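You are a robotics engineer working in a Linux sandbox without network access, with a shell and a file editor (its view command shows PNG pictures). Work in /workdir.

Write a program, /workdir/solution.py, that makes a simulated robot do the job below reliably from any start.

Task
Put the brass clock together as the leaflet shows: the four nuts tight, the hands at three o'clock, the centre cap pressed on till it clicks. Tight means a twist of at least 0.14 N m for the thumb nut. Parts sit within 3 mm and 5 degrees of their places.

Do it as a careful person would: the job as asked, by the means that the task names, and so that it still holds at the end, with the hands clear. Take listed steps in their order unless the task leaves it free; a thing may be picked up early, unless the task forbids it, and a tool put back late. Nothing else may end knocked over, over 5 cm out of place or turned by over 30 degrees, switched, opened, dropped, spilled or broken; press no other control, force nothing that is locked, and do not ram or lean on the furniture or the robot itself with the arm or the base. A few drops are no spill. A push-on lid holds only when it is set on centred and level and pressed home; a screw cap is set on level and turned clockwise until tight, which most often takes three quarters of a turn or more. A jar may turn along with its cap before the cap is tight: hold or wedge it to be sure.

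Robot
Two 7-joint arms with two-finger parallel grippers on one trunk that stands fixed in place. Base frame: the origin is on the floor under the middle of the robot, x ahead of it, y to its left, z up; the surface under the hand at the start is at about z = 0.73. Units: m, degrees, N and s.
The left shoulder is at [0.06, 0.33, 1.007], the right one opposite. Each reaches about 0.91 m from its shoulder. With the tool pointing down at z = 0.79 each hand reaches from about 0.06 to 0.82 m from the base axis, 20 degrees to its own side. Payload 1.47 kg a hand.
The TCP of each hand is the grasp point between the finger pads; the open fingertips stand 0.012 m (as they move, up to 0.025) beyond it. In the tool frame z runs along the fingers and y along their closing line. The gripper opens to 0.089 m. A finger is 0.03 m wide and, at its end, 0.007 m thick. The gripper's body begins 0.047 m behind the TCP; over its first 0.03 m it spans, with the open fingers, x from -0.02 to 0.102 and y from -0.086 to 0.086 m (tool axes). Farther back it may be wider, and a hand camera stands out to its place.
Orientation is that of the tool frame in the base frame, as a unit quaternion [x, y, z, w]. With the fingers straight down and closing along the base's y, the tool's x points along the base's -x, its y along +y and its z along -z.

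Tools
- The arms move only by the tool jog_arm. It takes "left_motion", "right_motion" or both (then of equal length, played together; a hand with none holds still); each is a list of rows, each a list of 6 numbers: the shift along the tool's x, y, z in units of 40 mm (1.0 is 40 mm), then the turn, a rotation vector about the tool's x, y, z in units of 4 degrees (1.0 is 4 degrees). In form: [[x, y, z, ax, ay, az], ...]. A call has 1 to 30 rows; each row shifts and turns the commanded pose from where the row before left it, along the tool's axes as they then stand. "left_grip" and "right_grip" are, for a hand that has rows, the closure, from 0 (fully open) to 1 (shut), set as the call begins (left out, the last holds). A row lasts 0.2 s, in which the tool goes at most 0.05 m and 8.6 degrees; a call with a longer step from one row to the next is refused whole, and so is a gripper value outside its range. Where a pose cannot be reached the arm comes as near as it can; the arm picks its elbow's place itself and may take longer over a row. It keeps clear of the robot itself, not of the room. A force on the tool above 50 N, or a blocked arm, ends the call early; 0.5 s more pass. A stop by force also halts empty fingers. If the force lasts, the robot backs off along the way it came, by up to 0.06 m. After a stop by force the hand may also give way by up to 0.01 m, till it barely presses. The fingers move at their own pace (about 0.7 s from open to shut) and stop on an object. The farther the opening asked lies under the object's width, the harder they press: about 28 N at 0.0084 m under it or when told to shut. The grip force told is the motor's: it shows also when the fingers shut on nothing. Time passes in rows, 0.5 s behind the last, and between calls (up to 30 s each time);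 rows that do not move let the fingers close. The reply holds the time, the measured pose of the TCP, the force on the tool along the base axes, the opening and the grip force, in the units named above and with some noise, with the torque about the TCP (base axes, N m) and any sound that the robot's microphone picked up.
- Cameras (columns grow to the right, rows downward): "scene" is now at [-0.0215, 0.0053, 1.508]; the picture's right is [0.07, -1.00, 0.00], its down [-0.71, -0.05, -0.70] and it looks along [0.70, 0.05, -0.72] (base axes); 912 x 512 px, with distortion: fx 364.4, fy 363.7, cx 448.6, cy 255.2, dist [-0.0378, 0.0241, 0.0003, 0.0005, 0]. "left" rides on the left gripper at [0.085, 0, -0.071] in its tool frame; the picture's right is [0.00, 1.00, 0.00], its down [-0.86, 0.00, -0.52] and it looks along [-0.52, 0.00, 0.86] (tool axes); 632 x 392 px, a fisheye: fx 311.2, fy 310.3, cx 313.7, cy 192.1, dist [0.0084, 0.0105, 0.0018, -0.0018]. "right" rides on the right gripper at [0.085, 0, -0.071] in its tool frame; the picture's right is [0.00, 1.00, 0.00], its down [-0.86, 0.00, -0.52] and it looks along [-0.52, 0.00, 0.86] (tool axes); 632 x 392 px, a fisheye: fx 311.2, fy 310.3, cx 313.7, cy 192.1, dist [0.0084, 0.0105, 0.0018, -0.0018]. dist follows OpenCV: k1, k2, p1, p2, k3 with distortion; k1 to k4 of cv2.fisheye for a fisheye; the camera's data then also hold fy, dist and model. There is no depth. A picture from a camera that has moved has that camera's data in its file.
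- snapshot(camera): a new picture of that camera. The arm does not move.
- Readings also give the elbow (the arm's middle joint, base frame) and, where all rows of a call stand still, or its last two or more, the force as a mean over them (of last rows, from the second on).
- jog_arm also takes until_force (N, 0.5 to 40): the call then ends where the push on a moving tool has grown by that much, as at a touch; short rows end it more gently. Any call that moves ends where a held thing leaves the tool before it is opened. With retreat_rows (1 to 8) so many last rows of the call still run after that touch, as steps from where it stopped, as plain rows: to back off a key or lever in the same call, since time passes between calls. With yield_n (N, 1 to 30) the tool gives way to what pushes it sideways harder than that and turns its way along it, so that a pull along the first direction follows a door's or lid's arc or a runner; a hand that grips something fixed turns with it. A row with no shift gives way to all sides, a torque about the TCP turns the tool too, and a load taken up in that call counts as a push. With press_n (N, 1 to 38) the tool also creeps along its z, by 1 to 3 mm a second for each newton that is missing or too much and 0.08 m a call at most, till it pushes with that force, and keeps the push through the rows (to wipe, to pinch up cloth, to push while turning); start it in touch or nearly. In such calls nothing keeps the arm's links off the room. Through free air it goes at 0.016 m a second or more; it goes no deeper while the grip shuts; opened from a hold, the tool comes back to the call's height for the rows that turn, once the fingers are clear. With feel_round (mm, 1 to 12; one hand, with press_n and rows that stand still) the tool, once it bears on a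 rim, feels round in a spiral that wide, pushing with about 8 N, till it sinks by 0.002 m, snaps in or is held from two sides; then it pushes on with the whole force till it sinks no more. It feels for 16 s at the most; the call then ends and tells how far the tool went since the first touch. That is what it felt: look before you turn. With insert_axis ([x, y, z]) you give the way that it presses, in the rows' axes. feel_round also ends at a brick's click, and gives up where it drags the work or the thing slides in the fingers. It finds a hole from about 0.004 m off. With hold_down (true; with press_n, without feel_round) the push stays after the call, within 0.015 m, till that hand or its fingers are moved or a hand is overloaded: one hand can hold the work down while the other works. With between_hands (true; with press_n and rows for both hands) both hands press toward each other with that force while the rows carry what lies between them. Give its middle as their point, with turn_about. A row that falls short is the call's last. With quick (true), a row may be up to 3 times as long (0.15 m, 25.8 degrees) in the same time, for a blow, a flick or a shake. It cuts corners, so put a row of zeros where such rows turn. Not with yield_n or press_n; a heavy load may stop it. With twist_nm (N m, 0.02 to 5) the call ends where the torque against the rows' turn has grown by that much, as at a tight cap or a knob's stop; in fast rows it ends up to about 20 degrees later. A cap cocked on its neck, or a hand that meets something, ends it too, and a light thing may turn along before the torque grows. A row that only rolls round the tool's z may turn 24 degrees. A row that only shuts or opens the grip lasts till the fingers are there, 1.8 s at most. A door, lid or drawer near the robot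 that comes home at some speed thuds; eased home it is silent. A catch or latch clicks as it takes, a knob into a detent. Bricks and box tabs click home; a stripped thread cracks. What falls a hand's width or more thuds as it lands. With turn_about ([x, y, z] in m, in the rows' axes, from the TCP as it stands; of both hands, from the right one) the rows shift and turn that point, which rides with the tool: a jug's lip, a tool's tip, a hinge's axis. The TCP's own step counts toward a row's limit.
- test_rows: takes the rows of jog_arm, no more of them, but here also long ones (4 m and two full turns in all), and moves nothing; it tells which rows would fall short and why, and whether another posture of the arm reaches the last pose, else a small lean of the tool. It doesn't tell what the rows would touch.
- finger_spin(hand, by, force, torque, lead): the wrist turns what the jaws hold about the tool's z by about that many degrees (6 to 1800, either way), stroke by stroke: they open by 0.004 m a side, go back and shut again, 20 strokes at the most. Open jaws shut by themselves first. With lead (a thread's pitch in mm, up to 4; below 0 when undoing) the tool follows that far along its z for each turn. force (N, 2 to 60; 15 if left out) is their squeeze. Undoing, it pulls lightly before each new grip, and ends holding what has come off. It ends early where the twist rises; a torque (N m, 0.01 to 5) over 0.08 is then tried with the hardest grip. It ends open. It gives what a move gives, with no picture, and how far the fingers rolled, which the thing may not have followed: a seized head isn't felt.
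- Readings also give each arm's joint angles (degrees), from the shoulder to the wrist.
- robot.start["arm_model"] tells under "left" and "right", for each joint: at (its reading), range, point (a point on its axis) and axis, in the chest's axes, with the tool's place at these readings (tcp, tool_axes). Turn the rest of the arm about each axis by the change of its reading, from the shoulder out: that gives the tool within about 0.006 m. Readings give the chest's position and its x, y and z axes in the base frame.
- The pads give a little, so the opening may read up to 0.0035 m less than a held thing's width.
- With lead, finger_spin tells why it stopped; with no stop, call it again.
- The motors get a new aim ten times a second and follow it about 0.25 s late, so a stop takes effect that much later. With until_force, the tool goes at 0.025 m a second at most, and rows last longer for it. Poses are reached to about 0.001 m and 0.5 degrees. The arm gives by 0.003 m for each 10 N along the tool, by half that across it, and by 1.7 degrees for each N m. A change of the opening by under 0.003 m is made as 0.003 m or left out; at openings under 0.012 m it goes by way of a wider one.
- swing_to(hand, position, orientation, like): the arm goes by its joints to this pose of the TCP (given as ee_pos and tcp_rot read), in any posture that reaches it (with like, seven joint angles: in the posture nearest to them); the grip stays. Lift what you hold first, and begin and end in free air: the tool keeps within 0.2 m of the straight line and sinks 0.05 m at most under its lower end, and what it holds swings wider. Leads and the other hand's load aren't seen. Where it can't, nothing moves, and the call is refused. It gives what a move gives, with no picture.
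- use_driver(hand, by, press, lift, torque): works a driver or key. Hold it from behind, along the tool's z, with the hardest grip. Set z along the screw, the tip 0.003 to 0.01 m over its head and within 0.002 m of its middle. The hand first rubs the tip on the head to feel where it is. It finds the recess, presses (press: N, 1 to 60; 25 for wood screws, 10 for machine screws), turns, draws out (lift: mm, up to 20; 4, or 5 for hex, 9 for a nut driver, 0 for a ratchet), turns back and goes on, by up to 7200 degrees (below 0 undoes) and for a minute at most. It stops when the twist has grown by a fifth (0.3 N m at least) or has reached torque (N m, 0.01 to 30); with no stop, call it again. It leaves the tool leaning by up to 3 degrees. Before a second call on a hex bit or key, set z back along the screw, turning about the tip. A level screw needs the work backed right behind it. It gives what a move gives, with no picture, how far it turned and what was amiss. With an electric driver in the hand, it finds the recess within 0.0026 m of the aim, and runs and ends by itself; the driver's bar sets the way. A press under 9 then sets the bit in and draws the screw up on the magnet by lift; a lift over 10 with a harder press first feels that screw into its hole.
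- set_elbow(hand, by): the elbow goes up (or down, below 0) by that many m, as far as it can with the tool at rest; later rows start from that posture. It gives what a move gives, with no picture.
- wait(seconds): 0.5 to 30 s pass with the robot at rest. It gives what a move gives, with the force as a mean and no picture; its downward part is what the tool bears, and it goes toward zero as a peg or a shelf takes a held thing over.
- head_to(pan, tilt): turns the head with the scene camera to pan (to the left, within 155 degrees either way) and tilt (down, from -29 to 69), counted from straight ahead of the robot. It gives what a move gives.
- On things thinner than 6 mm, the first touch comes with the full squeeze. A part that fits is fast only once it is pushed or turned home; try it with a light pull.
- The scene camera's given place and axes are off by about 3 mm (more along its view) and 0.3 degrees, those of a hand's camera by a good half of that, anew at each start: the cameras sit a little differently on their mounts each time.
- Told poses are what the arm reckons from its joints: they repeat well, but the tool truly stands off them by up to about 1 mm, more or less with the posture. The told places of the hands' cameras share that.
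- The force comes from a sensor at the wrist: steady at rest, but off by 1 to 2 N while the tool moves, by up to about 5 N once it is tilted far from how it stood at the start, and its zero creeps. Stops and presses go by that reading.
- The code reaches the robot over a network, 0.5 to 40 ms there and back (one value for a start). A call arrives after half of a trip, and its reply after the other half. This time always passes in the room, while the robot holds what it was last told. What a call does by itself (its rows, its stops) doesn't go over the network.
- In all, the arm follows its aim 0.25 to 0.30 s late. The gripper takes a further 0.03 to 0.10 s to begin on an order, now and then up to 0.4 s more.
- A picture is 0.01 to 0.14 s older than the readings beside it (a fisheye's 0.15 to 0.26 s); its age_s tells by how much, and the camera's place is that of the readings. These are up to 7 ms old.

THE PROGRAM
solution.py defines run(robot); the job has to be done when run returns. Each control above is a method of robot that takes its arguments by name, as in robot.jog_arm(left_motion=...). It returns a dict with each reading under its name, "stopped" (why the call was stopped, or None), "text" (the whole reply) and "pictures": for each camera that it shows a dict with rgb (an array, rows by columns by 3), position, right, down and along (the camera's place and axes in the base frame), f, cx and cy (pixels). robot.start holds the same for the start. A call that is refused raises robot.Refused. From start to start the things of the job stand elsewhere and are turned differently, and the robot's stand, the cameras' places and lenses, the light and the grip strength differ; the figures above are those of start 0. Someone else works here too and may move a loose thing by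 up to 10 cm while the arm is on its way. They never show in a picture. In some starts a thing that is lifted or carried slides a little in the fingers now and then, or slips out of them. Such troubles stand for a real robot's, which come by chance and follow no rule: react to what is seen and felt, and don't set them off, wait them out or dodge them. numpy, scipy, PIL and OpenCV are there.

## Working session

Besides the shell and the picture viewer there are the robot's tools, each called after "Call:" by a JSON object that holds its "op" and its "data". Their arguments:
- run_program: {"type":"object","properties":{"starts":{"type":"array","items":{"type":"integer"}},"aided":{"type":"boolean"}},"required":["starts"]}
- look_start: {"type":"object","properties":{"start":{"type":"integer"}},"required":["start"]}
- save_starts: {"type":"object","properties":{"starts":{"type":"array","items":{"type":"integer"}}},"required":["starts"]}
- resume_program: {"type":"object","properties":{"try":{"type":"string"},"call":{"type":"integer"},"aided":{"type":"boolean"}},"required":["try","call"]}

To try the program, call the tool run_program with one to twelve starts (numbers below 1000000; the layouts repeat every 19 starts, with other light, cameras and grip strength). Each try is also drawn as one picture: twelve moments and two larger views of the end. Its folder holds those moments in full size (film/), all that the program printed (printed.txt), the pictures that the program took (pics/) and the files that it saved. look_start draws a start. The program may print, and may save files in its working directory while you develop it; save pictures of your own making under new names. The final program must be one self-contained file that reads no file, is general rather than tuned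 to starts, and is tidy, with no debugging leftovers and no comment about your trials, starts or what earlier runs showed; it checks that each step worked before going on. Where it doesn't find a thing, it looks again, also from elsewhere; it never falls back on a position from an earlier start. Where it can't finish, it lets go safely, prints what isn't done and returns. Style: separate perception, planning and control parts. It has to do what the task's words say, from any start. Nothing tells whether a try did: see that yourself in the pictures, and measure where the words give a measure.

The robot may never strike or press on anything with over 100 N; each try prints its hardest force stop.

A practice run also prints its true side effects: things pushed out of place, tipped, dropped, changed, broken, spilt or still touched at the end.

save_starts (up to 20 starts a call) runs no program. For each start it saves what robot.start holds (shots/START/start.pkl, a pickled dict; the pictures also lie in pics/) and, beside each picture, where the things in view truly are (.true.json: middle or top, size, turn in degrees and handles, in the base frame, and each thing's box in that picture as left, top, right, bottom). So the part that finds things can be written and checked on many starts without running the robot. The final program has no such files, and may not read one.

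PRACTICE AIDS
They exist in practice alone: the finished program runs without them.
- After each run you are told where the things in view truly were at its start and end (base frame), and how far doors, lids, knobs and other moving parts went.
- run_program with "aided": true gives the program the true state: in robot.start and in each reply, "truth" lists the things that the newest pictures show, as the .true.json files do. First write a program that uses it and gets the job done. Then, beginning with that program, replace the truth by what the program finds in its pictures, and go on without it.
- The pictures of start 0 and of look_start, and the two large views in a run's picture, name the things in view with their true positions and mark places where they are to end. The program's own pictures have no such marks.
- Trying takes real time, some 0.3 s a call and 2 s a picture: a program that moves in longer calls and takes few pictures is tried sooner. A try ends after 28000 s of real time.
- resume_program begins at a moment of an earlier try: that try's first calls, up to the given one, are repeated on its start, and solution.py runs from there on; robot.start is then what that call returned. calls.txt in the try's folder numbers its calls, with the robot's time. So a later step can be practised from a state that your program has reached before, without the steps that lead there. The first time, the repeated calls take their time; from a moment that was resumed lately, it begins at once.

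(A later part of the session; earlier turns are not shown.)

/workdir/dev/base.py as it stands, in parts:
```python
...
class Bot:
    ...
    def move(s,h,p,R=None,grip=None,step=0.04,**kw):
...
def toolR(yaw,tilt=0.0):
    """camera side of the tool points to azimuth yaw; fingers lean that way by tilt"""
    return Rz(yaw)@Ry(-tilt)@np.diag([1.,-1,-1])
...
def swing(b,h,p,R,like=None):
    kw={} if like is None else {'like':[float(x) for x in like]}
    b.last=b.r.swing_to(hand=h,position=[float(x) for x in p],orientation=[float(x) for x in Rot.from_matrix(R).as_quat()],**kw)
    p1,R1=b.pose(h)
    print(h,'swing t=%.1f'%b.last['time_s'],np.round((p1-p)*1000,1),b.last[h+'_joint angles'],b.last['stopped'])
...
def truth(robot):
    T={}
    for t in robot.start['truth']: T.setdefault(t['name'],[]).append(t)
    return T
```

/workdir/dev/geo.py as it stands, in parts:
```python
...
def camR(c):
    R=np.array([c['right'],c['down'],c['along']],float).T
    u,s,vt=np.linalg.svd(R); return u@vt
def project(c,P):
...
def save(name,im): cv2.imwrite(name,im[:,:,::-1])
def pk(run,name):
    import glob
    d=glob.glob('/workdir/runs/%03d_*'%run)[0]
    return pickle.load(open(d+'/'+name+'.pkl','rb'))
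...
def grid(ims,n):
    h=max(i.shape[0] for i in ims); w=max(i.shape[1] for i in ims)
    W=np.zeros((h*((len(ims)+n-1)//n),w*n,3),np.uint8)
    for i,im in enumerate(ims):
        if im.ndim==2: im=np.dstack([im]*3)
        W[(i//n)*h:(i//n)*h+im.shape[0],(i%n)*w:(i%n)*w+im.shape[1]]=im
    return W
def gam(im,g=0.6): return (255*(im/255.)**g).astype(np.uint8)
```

View /workdir/start0/pics/000_scene.png

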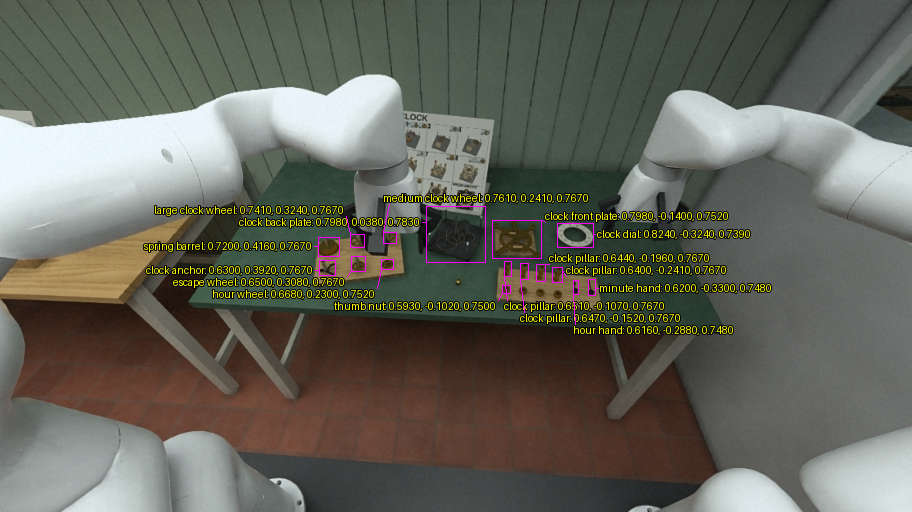

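```bash
cd /workdir; python -c "
import sys; sys.path.insert(0,'dev')
from geo import *
ims=[pk(6,n)['pic']['rgb'] for n in ('sl','sm','sr')]
ims.append(pk(3,'back_1')['pic']['rgb'])
save('pics/a.png',grid(ims,2))
"; ls runs/002_start3 runs/002_start3/pics; ls pics
```

```text
runs/002_start3:
calls.txt
film
film.png
leaf_-10_100.pkl
leaf_-10_87.pkl
leaf_-10_93.pkl
leaf_-21_100.pkl
leaf_-21_87.pkl
leaf_-21_93.pkl
leaf_0_100.pkl
leaf_0_87.pkl
leaf_0_93.pkl
leaf_10_100.pkl
leaf_10_87.pkl
leaf_10_93.pkl
pics
printed.txt
solution.py

runs/002_start3/pics:
000_left.json
000_left.png
000_right.json
000_right.png
000_scene.json
000_scene.png
003_left.json
003_left.png
006_left.json
006_left.png
008_left.json
008_left.png
011_left.json
011_left.png
014_left.json
014_left.png
016_left.json
016_left.png
021_right.json
021_right.png
023_right.json
023_right.png
026_right.json
026_right.png
029_right.json
029_right.png
031_right.json
031_right.png
034_right.json
034_right.png
a.png
all.png
b.png
c.png
```

View /workdir/pics/a.png

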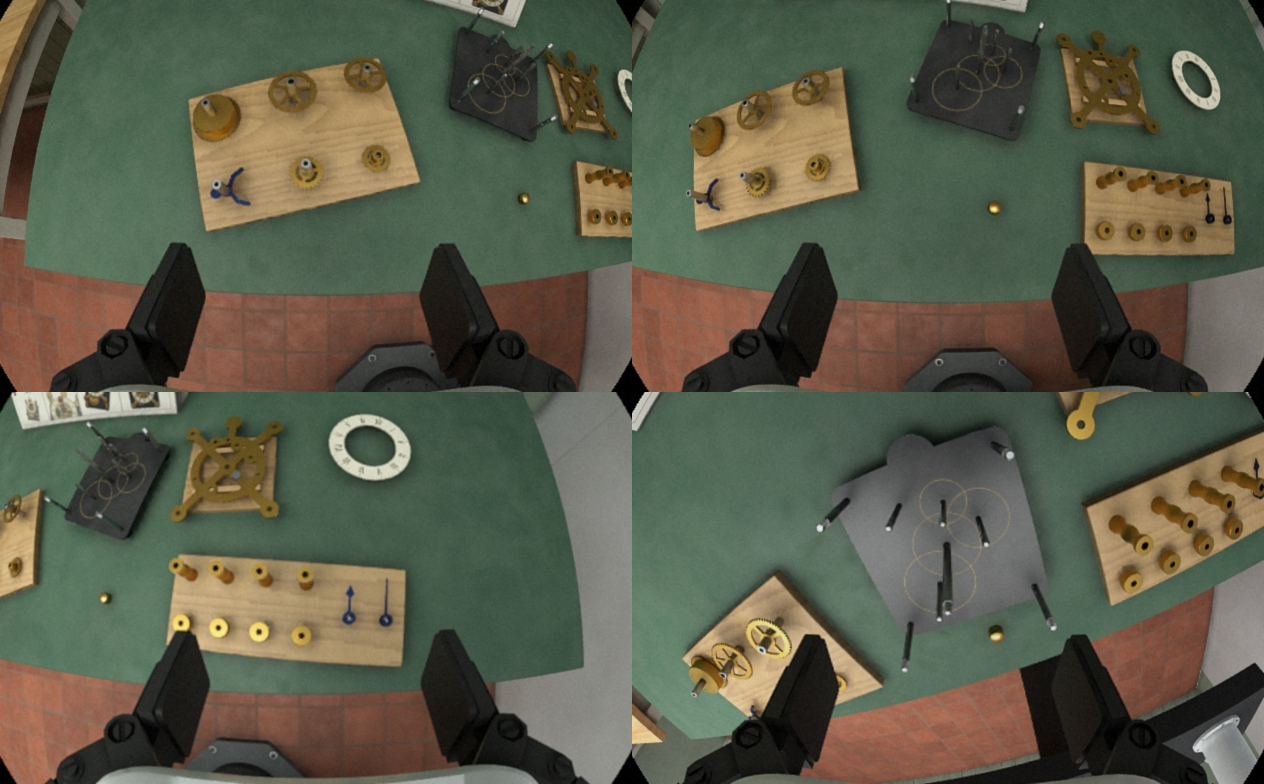

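```bash
cd /workdir; cat dev/leaf.py; python -c "
import cv2
for n in ['all','b','c']:
    print(cv2.imread('pics/%s.png'%n).shape)"
```

```text
import sys; sys.path.insert(0,'dev')
from geo import *
import glob
fs=sorted(glob.glob('runs/002_start3/pics/0*_*t.png'))[2:]
cs=[loadpic(f) for f in fs]
def px(i,x,y): return (cs[i],[631-(x-(i%3)*632),391-(y-(i//3)*392)])
TL=triang([px(0,273,112),px(1,901,46),px(9,38,1312)])
TR=triang([px(0,613,138),px(6,533,913),px(9,388,1291),px(10,1014,1218)])
BL=triang([px(2,1511,297),px(6,110,1150),px(8,1382,988)])
BR=triang([px(3,545,748),px(8,1801,1057),px(11,1657,1446)])
print(TL,TR,BL,BR)
W,H=1800,1350
u,v=np.meshgrid(np.linspace(0,1,W),np.linspace(0,1,H))
P=(TL*((1-u)*(1-v))[...,None]+TR*(u*(1-v))[...,None]+BL*((1-u)*v)[...,None]+BR*(u*v)[...,None])
ims=[]
for c in cs:
    uv=project(c,P).astype(np.float32); ims.append(cv2.remap(c['rgb'],uv[...,0],uv[...,1],cv2.INTER_LANCZOS4))
best=[[0,4,6,9],[1,4,7,10],[2,4,8,11]]
out=np.zeros_like(ims[0])
ys=[0,int(H*.385),int(H*.685),H]
for r in range(3):
    for k in range(4):
        out[ys[r]:ys[r+1],k*W//4:(k+1)*W//4]=ims[best[r][k]][ys[r]:ys[r+1],k*W//4:(k+1)*W//4]
out=cv2.addWeighted(out,1.8,cv2.GaussianBlur(out,(0,0),4),-0.8,0)
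save('pics/a.png',out)
(1400, 1600, 3)
(1080, 1620, 3)
(1080, 1620, 3)
```

View /workdir/pics/all.png

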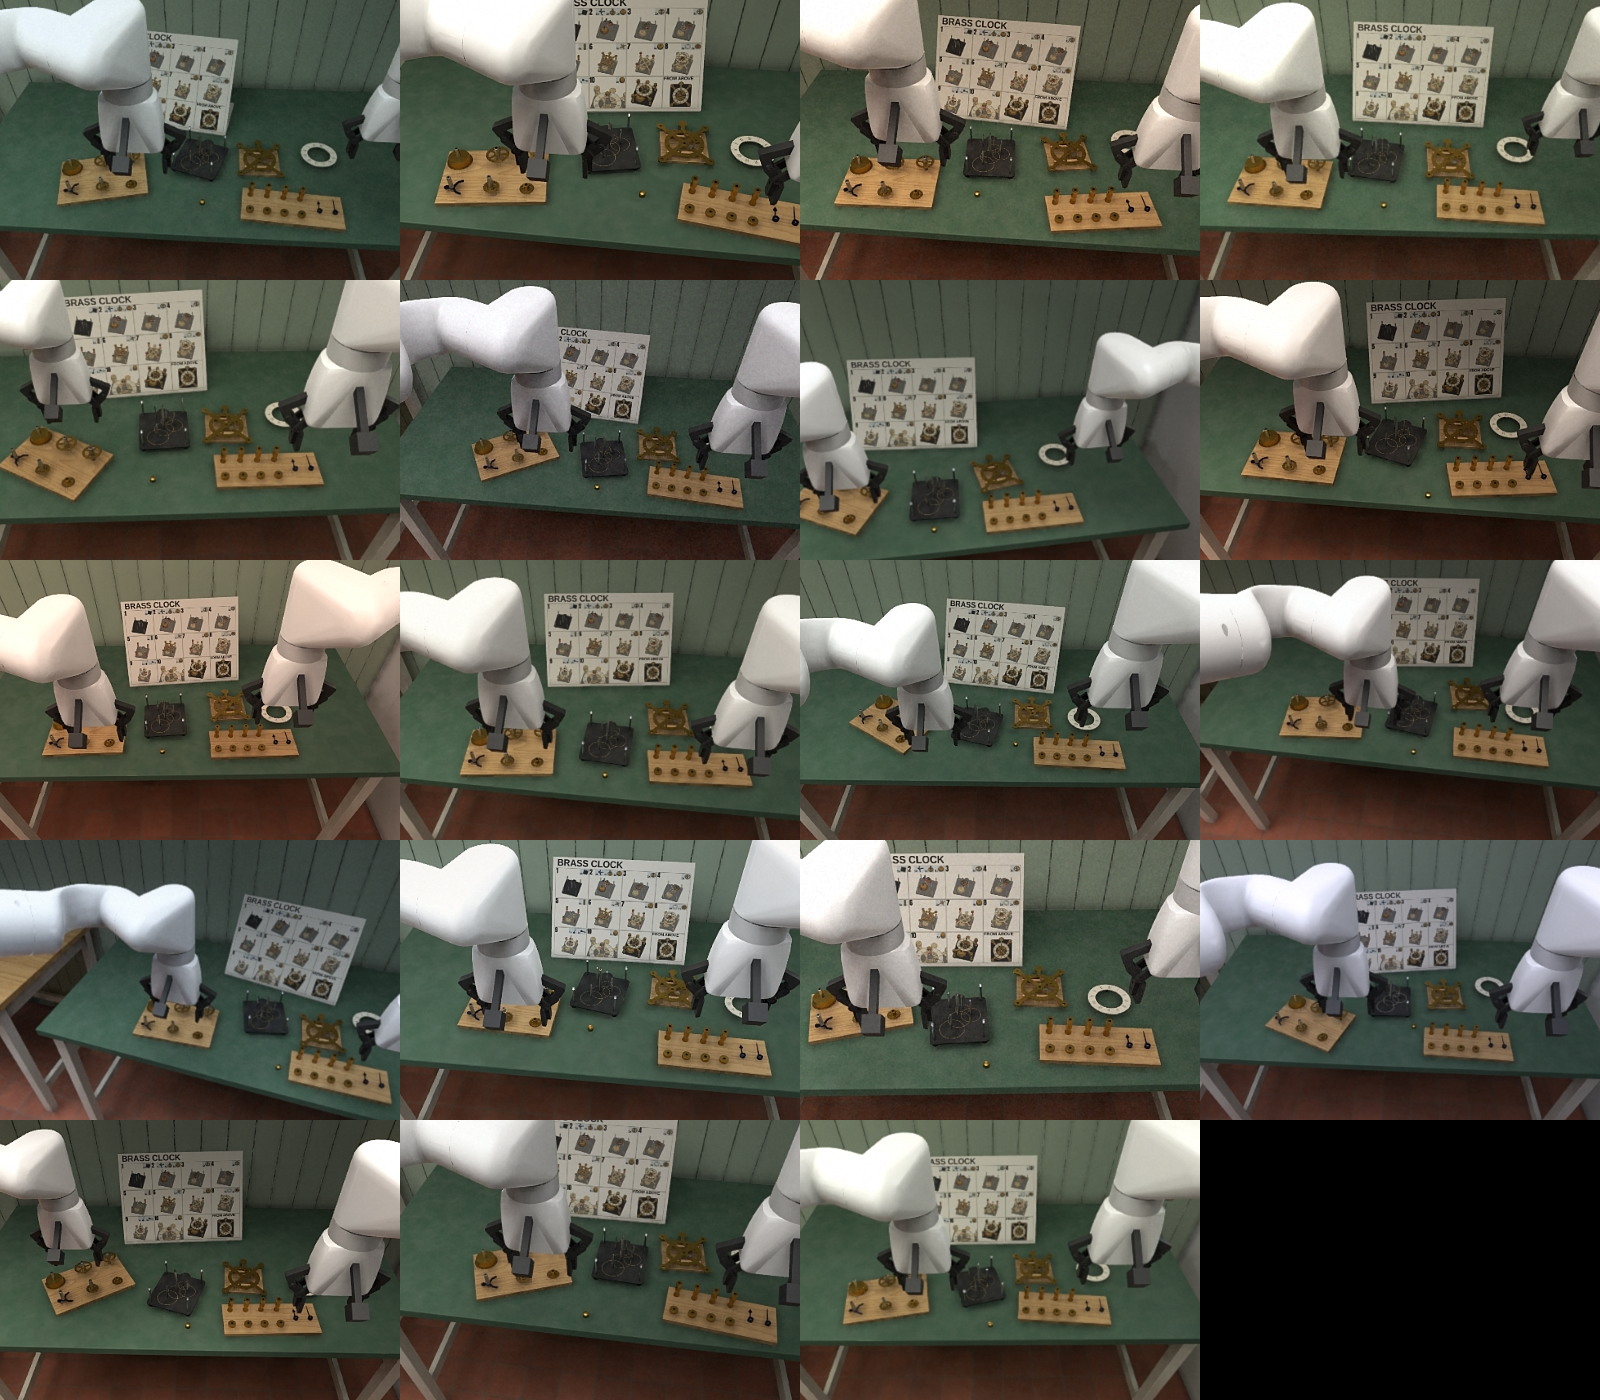

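```bash
cd /workdir; python dev/leaf.py; cp pics/a.png pics/leaflet.png
```

```text
[1.08122598 0.14592046 0.99768882] [ 1.05604909 -0.26811928  0.99653195] [0.93777512 0.15527981 0.73389652] [ 0.91468722 -0.26733762  0.73618564]
```

View /workdir/pics/leaflet.png

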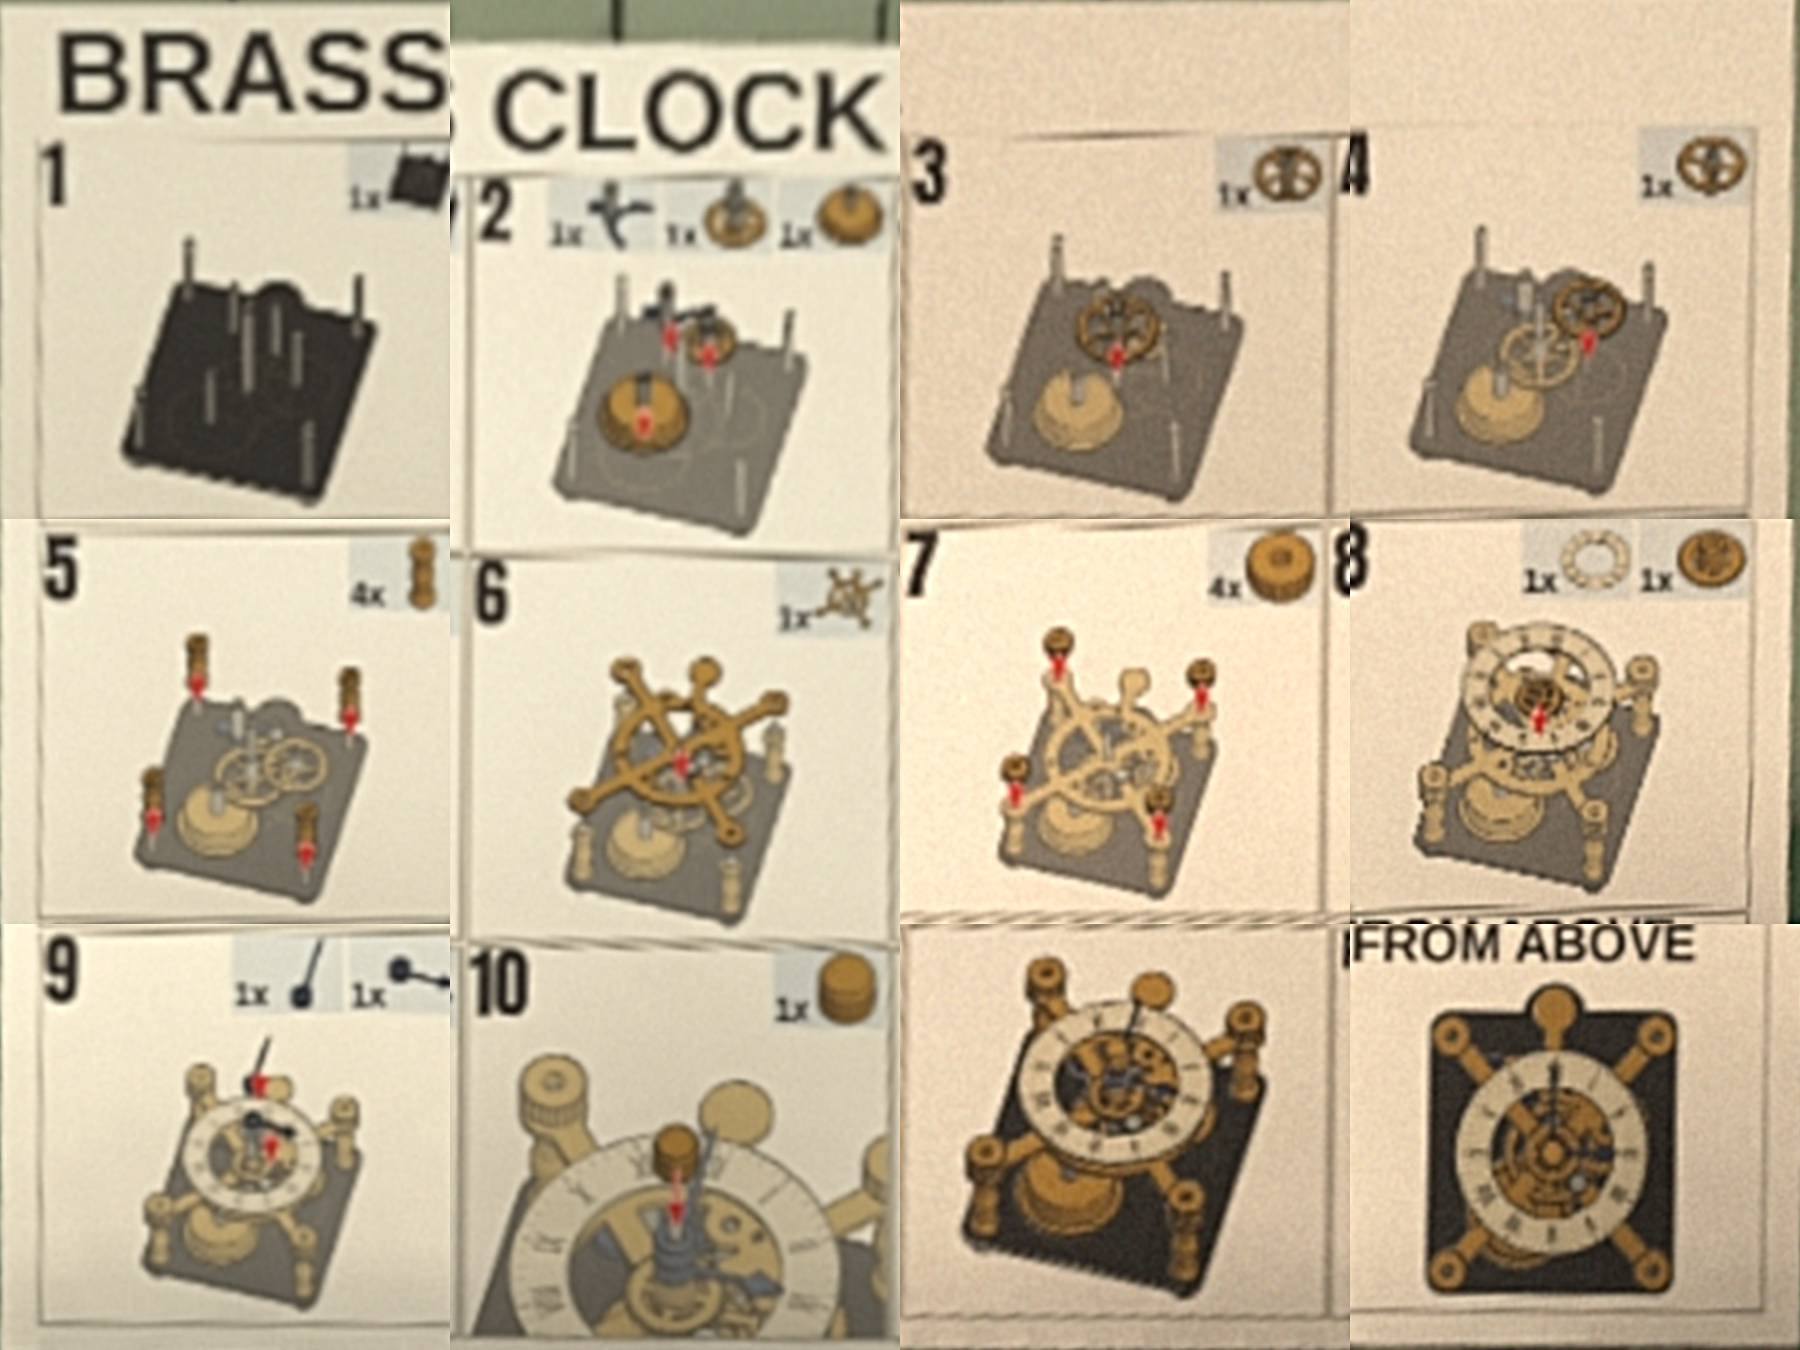

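```bash
cd /workdir; python -c "
import sys; sys.path.insert(0,'dev')
from geo import *
ims=[]
for n in ('f0','f1','f2'):
    d=pk(6,n); c=d['pic']; r=d['read']
    p=np.array(r['left_ee_pos']); R=Rot.from_quat(r['left_tcp_rot']).as_matrix()
    ax=R[:,0] if n=='f0' else R[:,1]
    a=np.arange(-0.1,0.12,0.0004); z=np.arange(-0.13,0.04,0.0004)
    A,Z=np.meshgrid(a,z)
    P=p+A[...,None]*ax+Z[...,None]*R[:,2]
    uv=project(c,P).astype(np.float32); im=gam(cv2.remap(c['rgb'],uv[...,0],uv[...,1],cv2.INTER_CUBIC),0.55)
    for v in range(-100,121,20):
        x=int((v/1000+0.1)/0.0004); cv2.line(im,(x,0),(x,8),(255,0,0),1); cv2.putText(im,str(v),(x-10,20),0,0.35,(255,0,0))
        for w in range(-120,41,20): cv2.circle(im,(x,int((w/1000+0.13)/0.0004)),1,(255,255,0),-1)
    for w in range(-120,41,20): cv2.putText(im,str(w),(0,int((w/1000+0.13)/0.0004)),0,0.35,(255,0,0))
    ims.append(im); print(r['left_grip_width'],c['position'])
save('pics/a.png',grid(ims,3))
import pickle
for i in range(0,19,3):
    s=pickle.load(open('shots/%d/start.pkl'%i,'rb'))
    for h in ('left','right'):
        c=s['pictures'][h]; R=Rot.from_quat(s[h+'_tcp_rot']).as_matrix()
        print(i,h,np.round(R.T@(np.array(c['position'])-s[h+'_ee_pos'])*1000,1),np.round(np.degrees(Rot.from_matrix(R.T@camR(c)).as_euler('yxz')),2),np.round(R.T@c['along'],4))
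"
```

```text
0.0107 [ 0.5506 -0.1396  0.9597]
0.0107 [ 0.5506 -0.1396  0.9597]
0.0355 [ 0.5506 -0.1396  0.9597]
0 left [ 85.8  -0.5 -70.6] [ -0.14 -31.22  89.91] [-0.5183 -0.0016  0.8551]
0 right [ 85.1  -0.1 -70.6] [ -0.14 -31.24  89.91] [-0.5186 -0.0017  0.855 ]
3 left [ 86.3  -0.7 -70.2] [ -0.09 -31.05  89.96] [-0.5158 -0.0011  0.8567]
3 right [ 84.7   0.5 -70.5] [ -0.1  -31.    89.98] [-0.515  -0.0015  0.8571]
6 left [ 83.7  -0.2 -70. ] [ -0.1  -31.18  89.91] [-0.5178 -0.0009  0.8555]
6 right [ 85.4   0.2 -70.6] [ -0.1 -31.2  89.9] [-5.180e-01 -8.000e-04  8.554e-01]
9 left [ 85.2   0.8 -70.5] [-3.000e-02 -3.114e+01  9.008e+01] [-0.5172 -0.0013  0.8559]
9 right [ 85.   -0.2 -70.5] [-2.000e-02 -3.119e+01  9.012e+01] [-0.5178 -0.0014  0.8554]
12 left [ 84.9   0.8 -70.4] [ 3.000e-02 -3.107e+01  9.002e+01] [-5.162e-01  3.000e-04  8.565e-01]
12 right [ 85.1  -0.4 -70.3] [ 3.000e-02 -3.108e+01  8.998e+01] [-5.162e-01  7.000e-04  8.565e-01]
15 left [ 84.2   0.2 -70.1] [ 7.000e-02 -3.108e+01  9.009e+01] [-5.163e-01  5.000e-04  8.564e-01]
15 right [ 85.5  -0.2 -70.6] [  0.1  -31.1   90.02] [-0.5166  0.0015  0.8563]
18 left [ 84.9   1.1 -70.2] [-6.000e-02 -3.117e+01  8.987e+01] [-5.176e-01  1.000e-04  8.557e-01]
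18 right [ 84.9  -0.9 -70.6] [-3.000e-02 -3.111e+01  8.995e+01] [-0.5168  0.      0.8562]
```

View /workdir/pics/a.png

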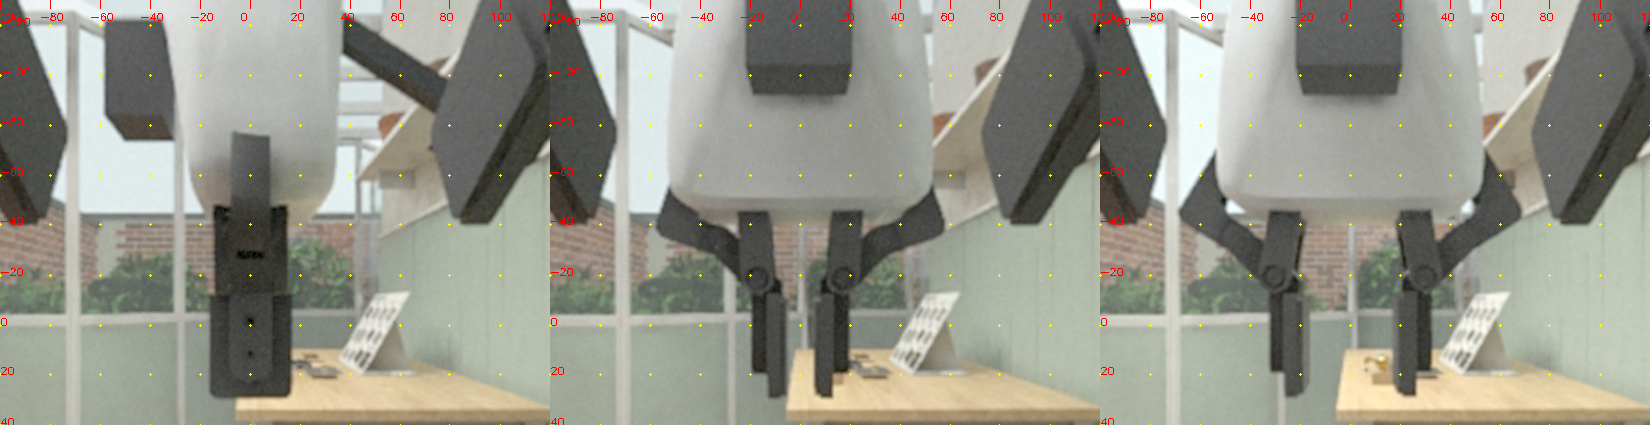

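```bash
cd /workdir; python -c "
import sys; sys.path.insert(0,'dev')
from geo import *
import glob
np.set_printoptions(suppress=True)
for f in sorted(glob.glob('runs/003_start9/*.pkl'))[::4]:
    d=pickle.load(open(f,'rb')); c=d['pic']; s=d['read']
    h=min(('left','right'),key=lambda h:np.linalg.norm(np.array(c['position'])-s[h+'_ee_pos']))
    R=Rot.from_quat(s[h+'_tcp_rot']).as_matrix()
    print(f[16:],h,np.round(R.T@(np.array(c['position'])-s[h+'_ee_pos'])*1000,1),np.round(np.degrees(Rot.from_matrix(R.T@camR(c)).as_euler('yxz')),2),np.round(s[h+'_ee_pos'],3),s[h+'_grip_width'])
print(d['pic'].keys(), d['pic']['dist'])
"; cat runs/003_start9/solution.py | tail -45
```

```text
anchor_0.pkl left [ 84.3  -1.  -70. ] [ -0.17 -31.19  90.04] [0.526 0.385 0.822] 0.089
anchor_4.pkl left [ 84.4  -0.7 -70.3] [  0.07 -31.13  90.06] [0.506 0.382 0.791] 0.089
back_2.pkl left [ 85.2  -0.4 -70.5] [ -0.01 -31.19  90.22] [0.701 0.039 0.902] 0.089
back_6.pkl left [ 84.6  -0.7 -70.6] [  0.38 -31.24  90.26] [0.608 0.015 0.847] 0.089
barrel_2.pkl left [ 85.8  -0.7 -69.9] [  0.14 -31.15  90.24] [0.656 0.389 0.839] 0.089
cap_1.pkl left [ 84.2  -1.1 -70.5] [  0.04 -30.97  90.04] [0.587 0.026 0.812] 0.089
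dial_0.pkl right [ 85.2   0.2 -70.7] [  0.09 -31.09  90.12] [ 0.723 -0.313  0.794] 0.089
dial_4.pkl right [ 84.8   0.7 -70.3] [ -0.17 -31.34  90.27] [ 0.708 -0.313  0.774] 0.089
esc_2.pkl left [ 85.2  -0.7 -70.2] [ -0.01 -31.07  90.13] [0.573 0.289 0.837] 0.089
front_0.pkl right [ 85.2   0.9 -70.4] [  0.06 -31.13  90.15] [ 0.77  -0.151  0.827] 0.089
front_4.pkl right [ 84.7   1.6 -70.6] [  0.15 -31.27  90.25] [ 0.737 -0.154  0.788] 0.089
hands_3.pkl right [ 84.9  -0.4 -70.6] [ -0.08 -31.14  89.81] [ 0.63  -0.286  0.81 ] 0.089
hourw_1.pkl left [ 84.5  -0.4 -70.6] [ -0.03 -31.04  90.16] [0.578 0.23  0.815] 0.089
hourw_5.pkl left [ 84.9  -0.9 -70.2] [ -0.09 -30.92  90.03] [0.594 0.225 0.818] 0.089
large_3.pkl left [ 83.8  -0.7 -70.7] [ -0.09 -31.1   89.9 ] [0.666 0.328 0.838] 0.089
medium_2.pkl left [ 84.9  -0.1 -70.6] [  0.07 -31.08  90.23] [0.674 0.215 0.838] 0.089
nut_1.pkl right [ 84.    1.  -69.5] [ -0.13 -31.1   89.95] [ 0.607 -0.125  0.838] 0.089
nut_5.pkl right [ 84.9   0.8 -70.1] [  0.15 -31.09  90.15] [ 0.626 -0.117  0.838] 0.089
dict_keys(['position', 'right', 'down', 'along', 'f', 'cx', 'cy', 'fy', 'dist', 'model', 'age_s', 'rgb']) [ 0.0084  0.0105  0.0018 -0.0018]
SH={'left':np.array([0.06,0.33,1.007]),'right':np.array([0.06,-0.33,1.007])}
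def azim(h,p):
    d=np.array(p)[:2]-SH[h][:2]; return np.degrees(np.arctan2(d[1],d[0]))
def swing(b,h,p,R,like=None):
    kw={} if like is None else {'like':[float(x) for x in like]}
    b.last=b.r.swing_to(hand=h,position=[float(x) for x in p],orientation=[float(x) for x in Rot.from_matrix(R).as_quat()],**kw)
    p1,R1=b.pose(h)
    print(h,'swing t=%.1f'%b.last['time_s'],np.round((p1-p)*1000,1),b.last[h+'_joint angles'],b.last['stopped'])
def campose(target,d,yaw,tilt,off=-5):
    """tool pose with the target at distance d, off degrees under the camera's axis"""
    R=toolR(yaw,tilt); a=np.radians(31.2+off)
    v=np.array([-np.sin(a),0,np.cos(a)])*d+[0.085,0,-0.071]
    return np.array(target)-R@v,R
def truth(robot):
    T={}
    for t in robot.start['truth']: T.setdefault(t['name'],[]).append(t)
    return T
def run(robot):
    b=Bot(robot); T=truth(robot); print(robot.start['truth'][0])
    C=lambda n,i=0:np.array(T[n][i]['centre'])
    swing(b,'left',[0.5,0.3,1.0],toolR(0,20),[0,0,0,100,0,60,0])
    swing(b,'right',[0.5,-0.3,1.0],toolR(0,20),[0,0,0,100,0,60,0])
    def views(h,name,c,d,lst):
        az=azim(h,c)
        for i,(dy,tilt) in enumerate(lst):
            p,R=campose(c,d,az+dy,tilt)
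            p0,R0=b.pose(h)
            if p0[2]<0.9 and i==0: b.move(h,[p0[0],p0[1],0.92])
            if i==0: b.move(h,[p[0],p[1],max(p[2],0.92)],R)
            b.move(h,p,R); robot.wait(seconds=0.5); b.snap(h,'%s_%d'%(name,i))
    std=[(0,31),(0,0),(50,5),(-50,5),(0,60)]
    views('left','hourw',C('hour wheel'),0.15,std+[(0,-15)])
    views('left','esc',C('escape wheel'),0.16,std+[(0,-15)])
    views('left','anchor',C('clock anchor'),0.16,std+[(0,-15)])
    views('left','barrel',C('spring barrel'),0.16,std)
    views('left','large',C('large clock wheel'),0.16,std)
    views('left','medium',C('medium clock wheel'),0.16,std)
    views('left','back',C('clock back plate'),0.21,std+[(0,80),(40,60),(-40,60)])
    views('left','cap',[0.6,0.02,0.74],0.16,std)
    b.move('left',[0.6,0.1,0.95]); b.move('left',[0.5,0.35,1.0],toolR(0,20))
    views('right','nut',C('thumb nut')+[0.02,-0.02,0.01],0.165,std+[(0,-15)])
    views('right','hands',C('hour hand')+[0,-0.02,0],0.15,std+[(0,-15)])
    views('right','dial',C('clock dial'),0.16,std+[(0,75)])
    views('right','front',C('clock front plate'),0.18,[(0,31),(0,45),(30,40),(-30,40),(0,70)])
    b.move('right',[0.6,-0.3,0.95])
```

```bash
cd /workdir; python -c "
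import sys; sys.path.insert(0,'dev')
from geo import *
import glob
np.set_printoptions(suppress=True)
def show(n,c,s):
    h=min(('left','right'),key=lambda h:np.linalg.norm(np.array(c['position'])-s[h+'_ee_pos']))
    R=Rot.from_quat(s[h+'_tcp_rot']).as_matrix()
    print(n,h,np.round(R.T@(np.array(c['position'])-s[h+'_ee_pos'])*1000,1),np.round(np.degrees(Rot.from_matrix(R.T@camR(c)).as_euler('yxz')),2),np.round(s[h+'_ee_pos'],4),s[h+'_grip_width'],c['age_s'])
s=pickle.load(open('shots/0/start.pkl','rb'))
for h in ('left','right'): show('start',s['pictures'][h],s)
for f in sorted(glob.glob('runs/00[456]*/*.pkl')):
    d=pickle.load(open(f,'rb')); show(f[5:],d['pic'],d['read'])
"; cat runs/005_start3/printed.txt | cut -c1-200 | head -70
```

```text
start left [ 85.8  -0.5 -70.6] [ -0.14 -31.22  89.91] [0.443  0.1346 1.0553] 0.0888 0.169
start right [ 85.1  -0.1 -70.6] [ -0.14 -31.24  89.91] [ 0.5636 -0.3354  0.9975] 0.0888 0.226
004_start3/grip_0.pkl left [ 84.7   1.1 -69.9] [  0.19 -31.17  90.06] [0.5701 0.1179 0.8002] 0.0887 0.242
004_start3/grip_100.pkl left [ 84.6   1.3 -70.5] [  0.12 -31.1   90.09] [0.5703 0.1201 0.7999] 0.0 0.241
004_start3/grip_50.pkl left [ 84.7   1.1 -70.4] [  0.16 -31.2   90.05] [0.5692 0.12   0.8001] 0.0445 0.262
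004_start3/grip_65.pkl left [ 84.5   1.5 -70. ] [  0.23 -31.18  90.18] [0.5704 0.1203 0.7996] 0.0311 0.259
004_start3/grip_75.pkl left [ 84.7   1.2 -70.2] [  0.14 -31.15  90.09] [0.5704 0.1209 0.8007] 0.0223 0.239
004_start3/grip_82.pkl left [ 84.6   1.  -70.3] [  0.17 -31.14  90.09] [0.5699 0.1199 0.8002] 0.0164 0.251
004_start3/grip_88.pkl left [ 84.7   1.2 -70.2] [  0.12 -31.22  90.05] [0.5702 0.1201 0.8001] 0.0104 0.255
006_start0/f0.pkl right [ 84.8  -0.4 -70.7] [ -0.08 -31.02  89.96] [ 0.5501 -0.0352  0.9956] 0.0888 0.249
006_start0/f1.pkl right [ 84.8  -0.4 -70.7] [ -0.09 -31.02  89.96] [ 0.5501 -0.0352  0.9956] 0.0888 0.23
006_start0/f2.pkl right [ 84.8  -0.4 -70.7] [ -0.09 -31.02  89.96] [ 0.5501 -0.0352  0.9956] 0.0888 0.248
006_start0/sl.pkl left [ 84.4   0.7 -71.1] [  0.01 -31.07  89.95] [0.5504 0.3002 0.9696] 0.0888 0.18
006_start0/sm.pkl left [ 84.2   0.6 -71.3] [  0.18 -31.09  90.1 ] [0.5597 0.0799 0.9702] 0.0888 0.184
006_start0/sr.pkl right [ 85.9  -0.5 -70.7] [  0.05 -30.99  89.91] [ 0.5594 -0.2501  0.9699] 0.0888 0.225
left swing t=4.1 [-0.3  0.5 -0.2] [35.0, 30.7, -14.0, 97.7, 8.6, 52.6, 17.7] None
 [0. 0. 0.] err [-0.5  0.5 -0.1] [ 0.2 -0.2  0. ] [35.0, 30.6, -14.0, 97.7, 8.6, 52.6, 17.6] 4.8
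x [0.2 0.  0. ] err [ 0.4  0.3 -0.3] [ 0.2 -0.2  0. ] [34.9, 30.8, -14.0, 97.5, 8.6, 52.7, 17.6] 5.6
x [0.5 0.  0. ] err [ 0.1  0.2 -0.2] [ 0.2 -0.2  0. ] [34.9, 30.8, -14.0, 97.5, 8.6, 52.7, 17.6] 6.3
x [0.7 0.  0. ] err [-0.1  0.2 -0.2] [ 0.2 -0.2  0. ] [34.9, 30.8, -14.0, 97.5, 8.6, 52.7, 17.6] 7.1
x [1. 0. 0.] err [-0.4  0.2 -0.2] [ 0.2 -0.2  0. ] [34.9, 30.8, -14.0, 97.5, 8.6, 52.7, 17.6] 7.9
x [1.2 0.  0. ] err [-0.6  0.2 -0.2] [ 0.2 -0.2  0. ] [34.9, 30.8, -14.0, 97.5, 8.6, 52.7, 17.6] 8.6
x [1.5 0.  0. ] err [ 0.1  0.8 -0.2] [ 0.2 -0.2  0. ] [34.8, 31.0, -14.0, 97.2, 8.6, 52.8, 17.5] 9.4
x [1.7 0.  0. ] err [-0.   0.7 -0.2] [ 0.2 -0.2  0. ] [34.8, 31.0, -14.0, 97.2, 8.6, 52.8, 17.5] 10.1
x [2. 0. 0.] err [-0.3  0.7 -0.1] [ 0.2 -0.2  0. ] [34.8, 31.0, -14.0, 97.2, 8.6, 52.8, 17.5] 10.9
x [2.2 0.  0. ] err [-0.5  0.7 -0.1] [ 0.2 -0.2  0. ] [34.8, 31.0, -14.0, 97.2, 8.6, 52.8, 17.5] 11.7
x [2.5 0.  0. ] err [-0.8  0.7 -0.1] [ 0.2 -0.2  0. ] [34.8, 31.0, -13.9, 97.2, 8.6, 52.8, 17.5] 12.4
x [2.7 0.  0. ] err [-0.6  0.3 -0.2] [ 0.2 -0.2  0. ] [34.8, 31.1, -13.9, 97.0, 8.6, 52.9, 17.6] 13.2
x [3. 0. 0.] err [-0.9  0.1  0.3] [ 0.2 -0.2  0. ] [34.8, 31.1, -13.9, 97.0, 8.6, 52.9, 17.6] 13.9
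x [3.2 0.  0. ] err [-1.1  0.1  0.3] [ 0.2 -0.2  0. ] [34.8, 31.1, -13.9, 97.0, 8.6, 52.9, 17.6] 14.7
x [3.5 0.  0. ] err [-0.5  0.2  0. ] [ 0.2 -0.2  0. ] [34.7, 31.2, -13.9, 96.7, 8.7, 53.0, 17.5] 15.4
y [3.5 0.3 0. ] err [-0.5 -0.2 -0.1] [ 0.2 -0.2  0. ] [34.7, 31.2, -13.9, 96.8, 8.7, 53.0, 17.5] 16.2
y [3.5 0.5 0. ] err [-0.5 -0.4  0. ] [ 0.2 -0.2  0. ] [34.7, 31.2, -13.9, 96.8, 8.7, 53.0, 17.5] 16.9
y [3.5 0.8 0. ] err [-0.5 -0.7  0. ] [ 0.2 -0.2  0. ] [34.7, 31.2, -13.9, 96.8, 8.7, 53.0, 17.5] 17.7
y [3.5 1.  0. ] err [-0.5  0.3  0.1] [ 0.2 -0.2  0. ] [34.6, 31.2, -13.9, 96.9, 8.7, 52.9, 17.4] 18.5
y [3.5 1.3 0. ] err [-0.6 -0.1  0.2] [ 0.2 -0.2  0. ] [34.7, 31.2, -13.9, 96.9, 8.7, 52.9, 17.4] 19.2
y [3.5 1.5 0. ] err [-0.6 -0.3  0.1] [ 0.2 -0.2  0. ] [34.7, 31.2, -13.9, 96.9, 8.7, 52.9, 17.4] 20.0
y [3.5 1.8 0. ] err [-0.6 -0.6  0.1] [ 0.2 -0.2  0. ] [34.7, 31.2, -13.9, 96.9, 8.7, 52.9, 17.4] 20.7
y [3.5 2.  0. ] err [-0.6 -0.8  0.1] [ 0.2 -0.2  0. ] [34.7, 31.2, -13.9, 96.9, 8.7, 52.9, 17.4] 21.5
y [3.5 2.3 0. ] err [-0.5  0.   0. ] [ 0.2 -0.2  0. ] [34.6, 31.1, -14.0, 97.0, 8.7, 52.8, 17.3] 22.2
y [3.5 2.5 0. ] err [-0.5 -0.3  0.1] [ 0.2 -0.2  0. ] [34.6, 31.1, -14.0, 97.0, 8.7, 52.9, 17.3] 23.0
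y [3.5 2.8 0. ] err [-0.5 -0.6  0. ] [ 0.2 -0.2  0. ] [34.6, 31.1, -14.0, 97.0, 8.7, 52.9, 17.3] 23.8
y [3.5 3.  0. ] err [-0.5 -0.8  0. ] [ 0.2 -0.2  0. ] [34.6, 31.1, -14.0, 97.0, 8.7, 52.9, 17.3] 24.5
y [3.5 3.3 0. ] err [-0.5 -1.1  0. ] [ 0.2 -0.2  0. ] [34.6, 31.1, -14.0, 97.0, 8.7, 52.9, 17.3] 25.3
y [3.5 3.5 0. ] err [-0.6 -0.2 -0.2] [ 0.2 -0.2  0. ] [34.5, 31.0, -14.0, 97.1, 8.7, 52.8, 17.2] 26.0
z [ 3.5  3.5 -0.2] err [-0.6 -0.3  0. ] [ 0.2 -0.2  0. ] [34.5, 31.0, -14.0, 97.1, 8.7, 52.8, 17.2] 26.8
z [ 3.5  3.5 -0.5] err [-0.7 -0.3  0.3] [ 0.2 -0.2  0. ] [34.5, 31.0, -14.0, 97.1, 8.7, 52.8, 17.2] 27.6
z [ 3.5  3.5 -0.7] err [-0.7 -0.3  0.5] [ 0.2 -0.2  0. ] [34.5, 31.0, -14.0, 97.1, 8.7, 52.8, 17.2] 28.3
z [ 3.5  3.5 -1. ] err [-0.7 -0.4 -0.2] [ 0.2 -0.2  0. ] [34.5, 31.1, -13.9, 97.2, 8.7, 52.7, 17.2] 29.1
z [ 3.5  3.5 -1.2] err [-0.7 -0.4  0.1] [ 0.2 -0.2  0. ] [34.5, 31.1, -13.9, 97.2, 8.7, 52.7, 17.2] 29.8
z [ 3.5  3.5 -1.5] err [-0.7 -0.4  0.4] [ 0.2 -0.2  0. ] [34.5, 31.1, -13.9, 97.2, 8.7, 52.7, 17.2] 30.6
z [ 3.5  3.5 -1.7] err [-0.7 -0.4  0.6] [ 0.2 -0.2  0. ] [34.5, 31.1, -13.9, 97.2, 8.7, 52.7, 17.2] 31.3
z [ 3.5  3.5 -2. ] err [-0.7 -0.4  0.9] [ 0.2 -0.2  0. ] [34.5, 31.1, -13.9, 97.2, 8.7, 52.7, 17.2] 32.1
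z [ 3.5  3.5 -2.2] err [-0.6 -0.5 -0.1] [ 0.2 -0.2  0. ] [34.5, 31.2, -13.9, 97.2, 8.7, 52.5, 17.2] 32.9
z [ 3.5  3.5 -2.5] err [-0.6 -0.5  0.3] [ 0.2 -0.2  0. ] [34.5, 31.2, -13.9, 97.2, 8.7, 52.5, 17.2] 33.6
z [ 3.5  3.5 -2.7] err [-0.6 -0.5  0.5] [ 0.2 -0.2  0. ] [34.5, 31.2, -13.9, 97.2, 8.7, 52.5, 17.2] 34.4
z [ 3.5  3.5 -3. ] err [-0.6 -0.5  0.8] [ 0.2 -0.2  0. ] [34.5, 31.2, -13.9, 97.2, 8.7, 52.5, 17.2] 35.1
z [ 3.5  3.5 -3.2] err [-0.6 -0.5  1. ] [ 0.2 -0.2  0. ] [34.5, 31.2, -13.9, 97.2, 8.7, 52.5, 17.2] 35.9
z [ 3.5  3.5 -3.5] err [-0.8 -0.3  0.4] [ 0.2 -0.2  0. ] [34.5, 31.3, -13.9, 97.3, 8.7, 52.4, 17.2] 36.6
up [3.5 3.5 1.5] err [-0.8 -0.5  0.4] [ 0.2 -0.2  0. ] [34.5, 30.8, -14.0, 97.1, 8.6, 53.0, 17.3] 37.4
dn [ 3.5  3.5 -3.5] err [-0.3 -0.3  0.9] [ 0.2 -0.3  0. ] [34.5, 31.2, -13.9, 97.3, 8.7, 52.4, 17.2] 38.1
up [3.5 3.5 1.5] err [-0.5 -1.   0.8] [ 0.2 -0.2  0. ] [34.5, 30.9, -13.9, 96.9, 8.5, 53.1, 17.4] 38.9
dn [ 3.5  3.5 -3.5] err [-0.4 -0.9  0.9] [ 0.2 -0.2  0. ] [34.4, 31.3, -13.8, 97.2, 8.6, 52.5, 17.3] 39.7
up [3.5 3.5 1.5] err [-0.9 -0.7  0.4] [ 0.2 -0.2  0. ] [34.5, 30.8, -13.8, 97.1, 8.5, 53.0, 17.4] 40.4
dn [ 3.5  3.5 -3.5] err [-0.5 -0.8  0.9] [ 0.2 -0.2  0. ] [34.4, 31.3, -13.7, 97.2, 8.6, 52.4, 17.3] 41.2
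up [3.5 3.5 1.5] err [-0.7 -0.6  1. ] [ 0.2 -0.2  0. ] [34.4, 30.8, -13.8, 97.1, 8.5, 53.1, 17.4] 41.9
dn [ 3.5  3.5 -3.5] err [-0.7 -0.5  1. ] [ 0.2 -0.2  0. ] [34.3, 31.2, -13.7, 97.2, 8.6, 52.4, 17.3] 42.7
up [3.5 3.5 1.5] err [-1.  -0.4  0.9] [ 0.2 -0.2  0. ] [34.4, 30.7, -13.8, 97.1, 8.4, 53.1, 17.4] 43.5
dn [ 3.5  3.5 -3.5] err [-0.8 -0.6  0.3] [ 0.2 -0.2  0. ] [34.3, 31.3, -13.6, 97.3, 8.5, 52.4, 17.3] 44.2
up5 [3.5 3.5 1.5] err [-0.9 -0.5  0.8] [ 0.2 -0.2  0. ] [34.3, 30.7, -13.7, 97.1, 8.4, 53.0, 17.4] 45.8
dn5 [ 3.5  3.5 -3.5] err [-0.5 -0.4  1.1] [ 0.2 -0.2  0. ] [34.2, 31.2, -13.6, 97.2, 8.5, 52.4, 17.3] 47.3
up5 [3.5 3.5 1.5] err [-1.  -0.2  1.3] [ 0.2 -0.2  0. ] [34.3, 30.7, -13.6, 97.1, 8.3, 53.1, 17.4] 48.9
dn5 [ 3.5  3.5 -3.5] err [-0.5 -0.5  0.3] [ 0.2 -0.2  0. ] [34.2, 31.3, -13.5, 97.2, 8.5, 52.4, 17.4] 50.4
up5 [3.5 3.5 1.5] err [-0.8 -0.2  0.9] [ 0.2 -0.2  0. ] [34.2, 30.7, -13.6, 97.1, 8.3, 53.0, 17.5] 52.0
dn5 [ 3.5  3.5 -3.5] err [-0.6 -0.3  1. ] [ 0.2 -0.2  0. ] [34.1, 31.2, -13.5, 97.2, 8.4, 52.5, 17.4] 53.5
upF [3.5 3.5 1.5] err [-1.  -1.5  0.4] [ 0.2 -0.2  0. ] [34.2, 30.8, -13.5, 97.0, 8.3, 53.0, 17.6] 55.1
dnF [ 3.5  3.5 -3.5] err [-0.5 -0.6  0.6] [ 0.2 -0.2  0. ] [34.1, 31.2, -13.4, 97.2, 8.4, 52.4, 17.4] 56.7
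upF [3.5 3.5 1.5] err [-1.1 -0.6  0.4] [ 0.2 -0.2  0. ] [34.1, 30.7, -13.5, 97.1, 8.2, 53.0, 17.5] 58.2
dnF [ 3.5  3.5 -3.5] err [-0.7 -0.8  1.1] [ 0.2 -0.2  0. ] [34.1, 31.2, -13.4, 97.2, 8.4, 52.5, 17.5] 59.8
upF [3.5 3.5 1.5] err [-1.1 -0.7  0.6] [ 0.2 -0.2  0. ] [34.1, 30.7, -13.4, 97.2, 8.2, 53.0, 17.5] 61.3
dnF [ 3.5  3.5 -3.5] err [-0.6 -0.7  0.7] [ 0.2 -0.2  0. ] [34.0, 31.2, -13.3, 97.3, 8.3, 52.4, 17.5] 62.9
```

```bash
cd /workdir; cat > dev/e6.py <<'EOF'
def run(robot):
    b=Bot(robot); T=truth(robot); c=np.array(T['clock back plate'][0]['centre'])
    swing(b,'left',[0.55,0.2,0.97],toolR(-20,0),[0,0,0,100,0,60,0])
    p=np.array([c[0]-0.02,c[1]+0.01,0.875]); R=toolR(-20,5)
    b.move('left',p+[0,0,0.05],R); b.move('left',p,R)
    rng=np.random.default_rng(0); out=[]
    steps=[np.zeros(3),np.zeros(3)]+[rng.normal(0,0.002,3) for i in range(12)]+[[0,0,0.03],[0,0,-0.03],[-0.03,0,0],[0.03,0,0],[0,0.03,0],[0,-0.03,0],[0,0,0.01],[0,0,-0.01]]
    for d in steps:
        r1=robot.jog_arm(left_motion=[list(R.T@np.array(d)/0.04)+[0,0,0]])
        r2=robot.wait(seconds=0.5)
        pic=robot.snapshot(camera='left')['pictures']['left']
        r3=robot.wait(seconds=0.5)
        k=lambda r:{n:r[n] for n in('left_ee_pos','left_tcp_rot','left_joint angles','time_s')}
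        out.append((np.array(d),k(r1),k(r2),pic,k(r3)))
    pickle.dump(out,open('seq.pkl','wb'))
EOF
cat dev/base.py dev/e6.py > solution.py
```

```text
(no output)
```

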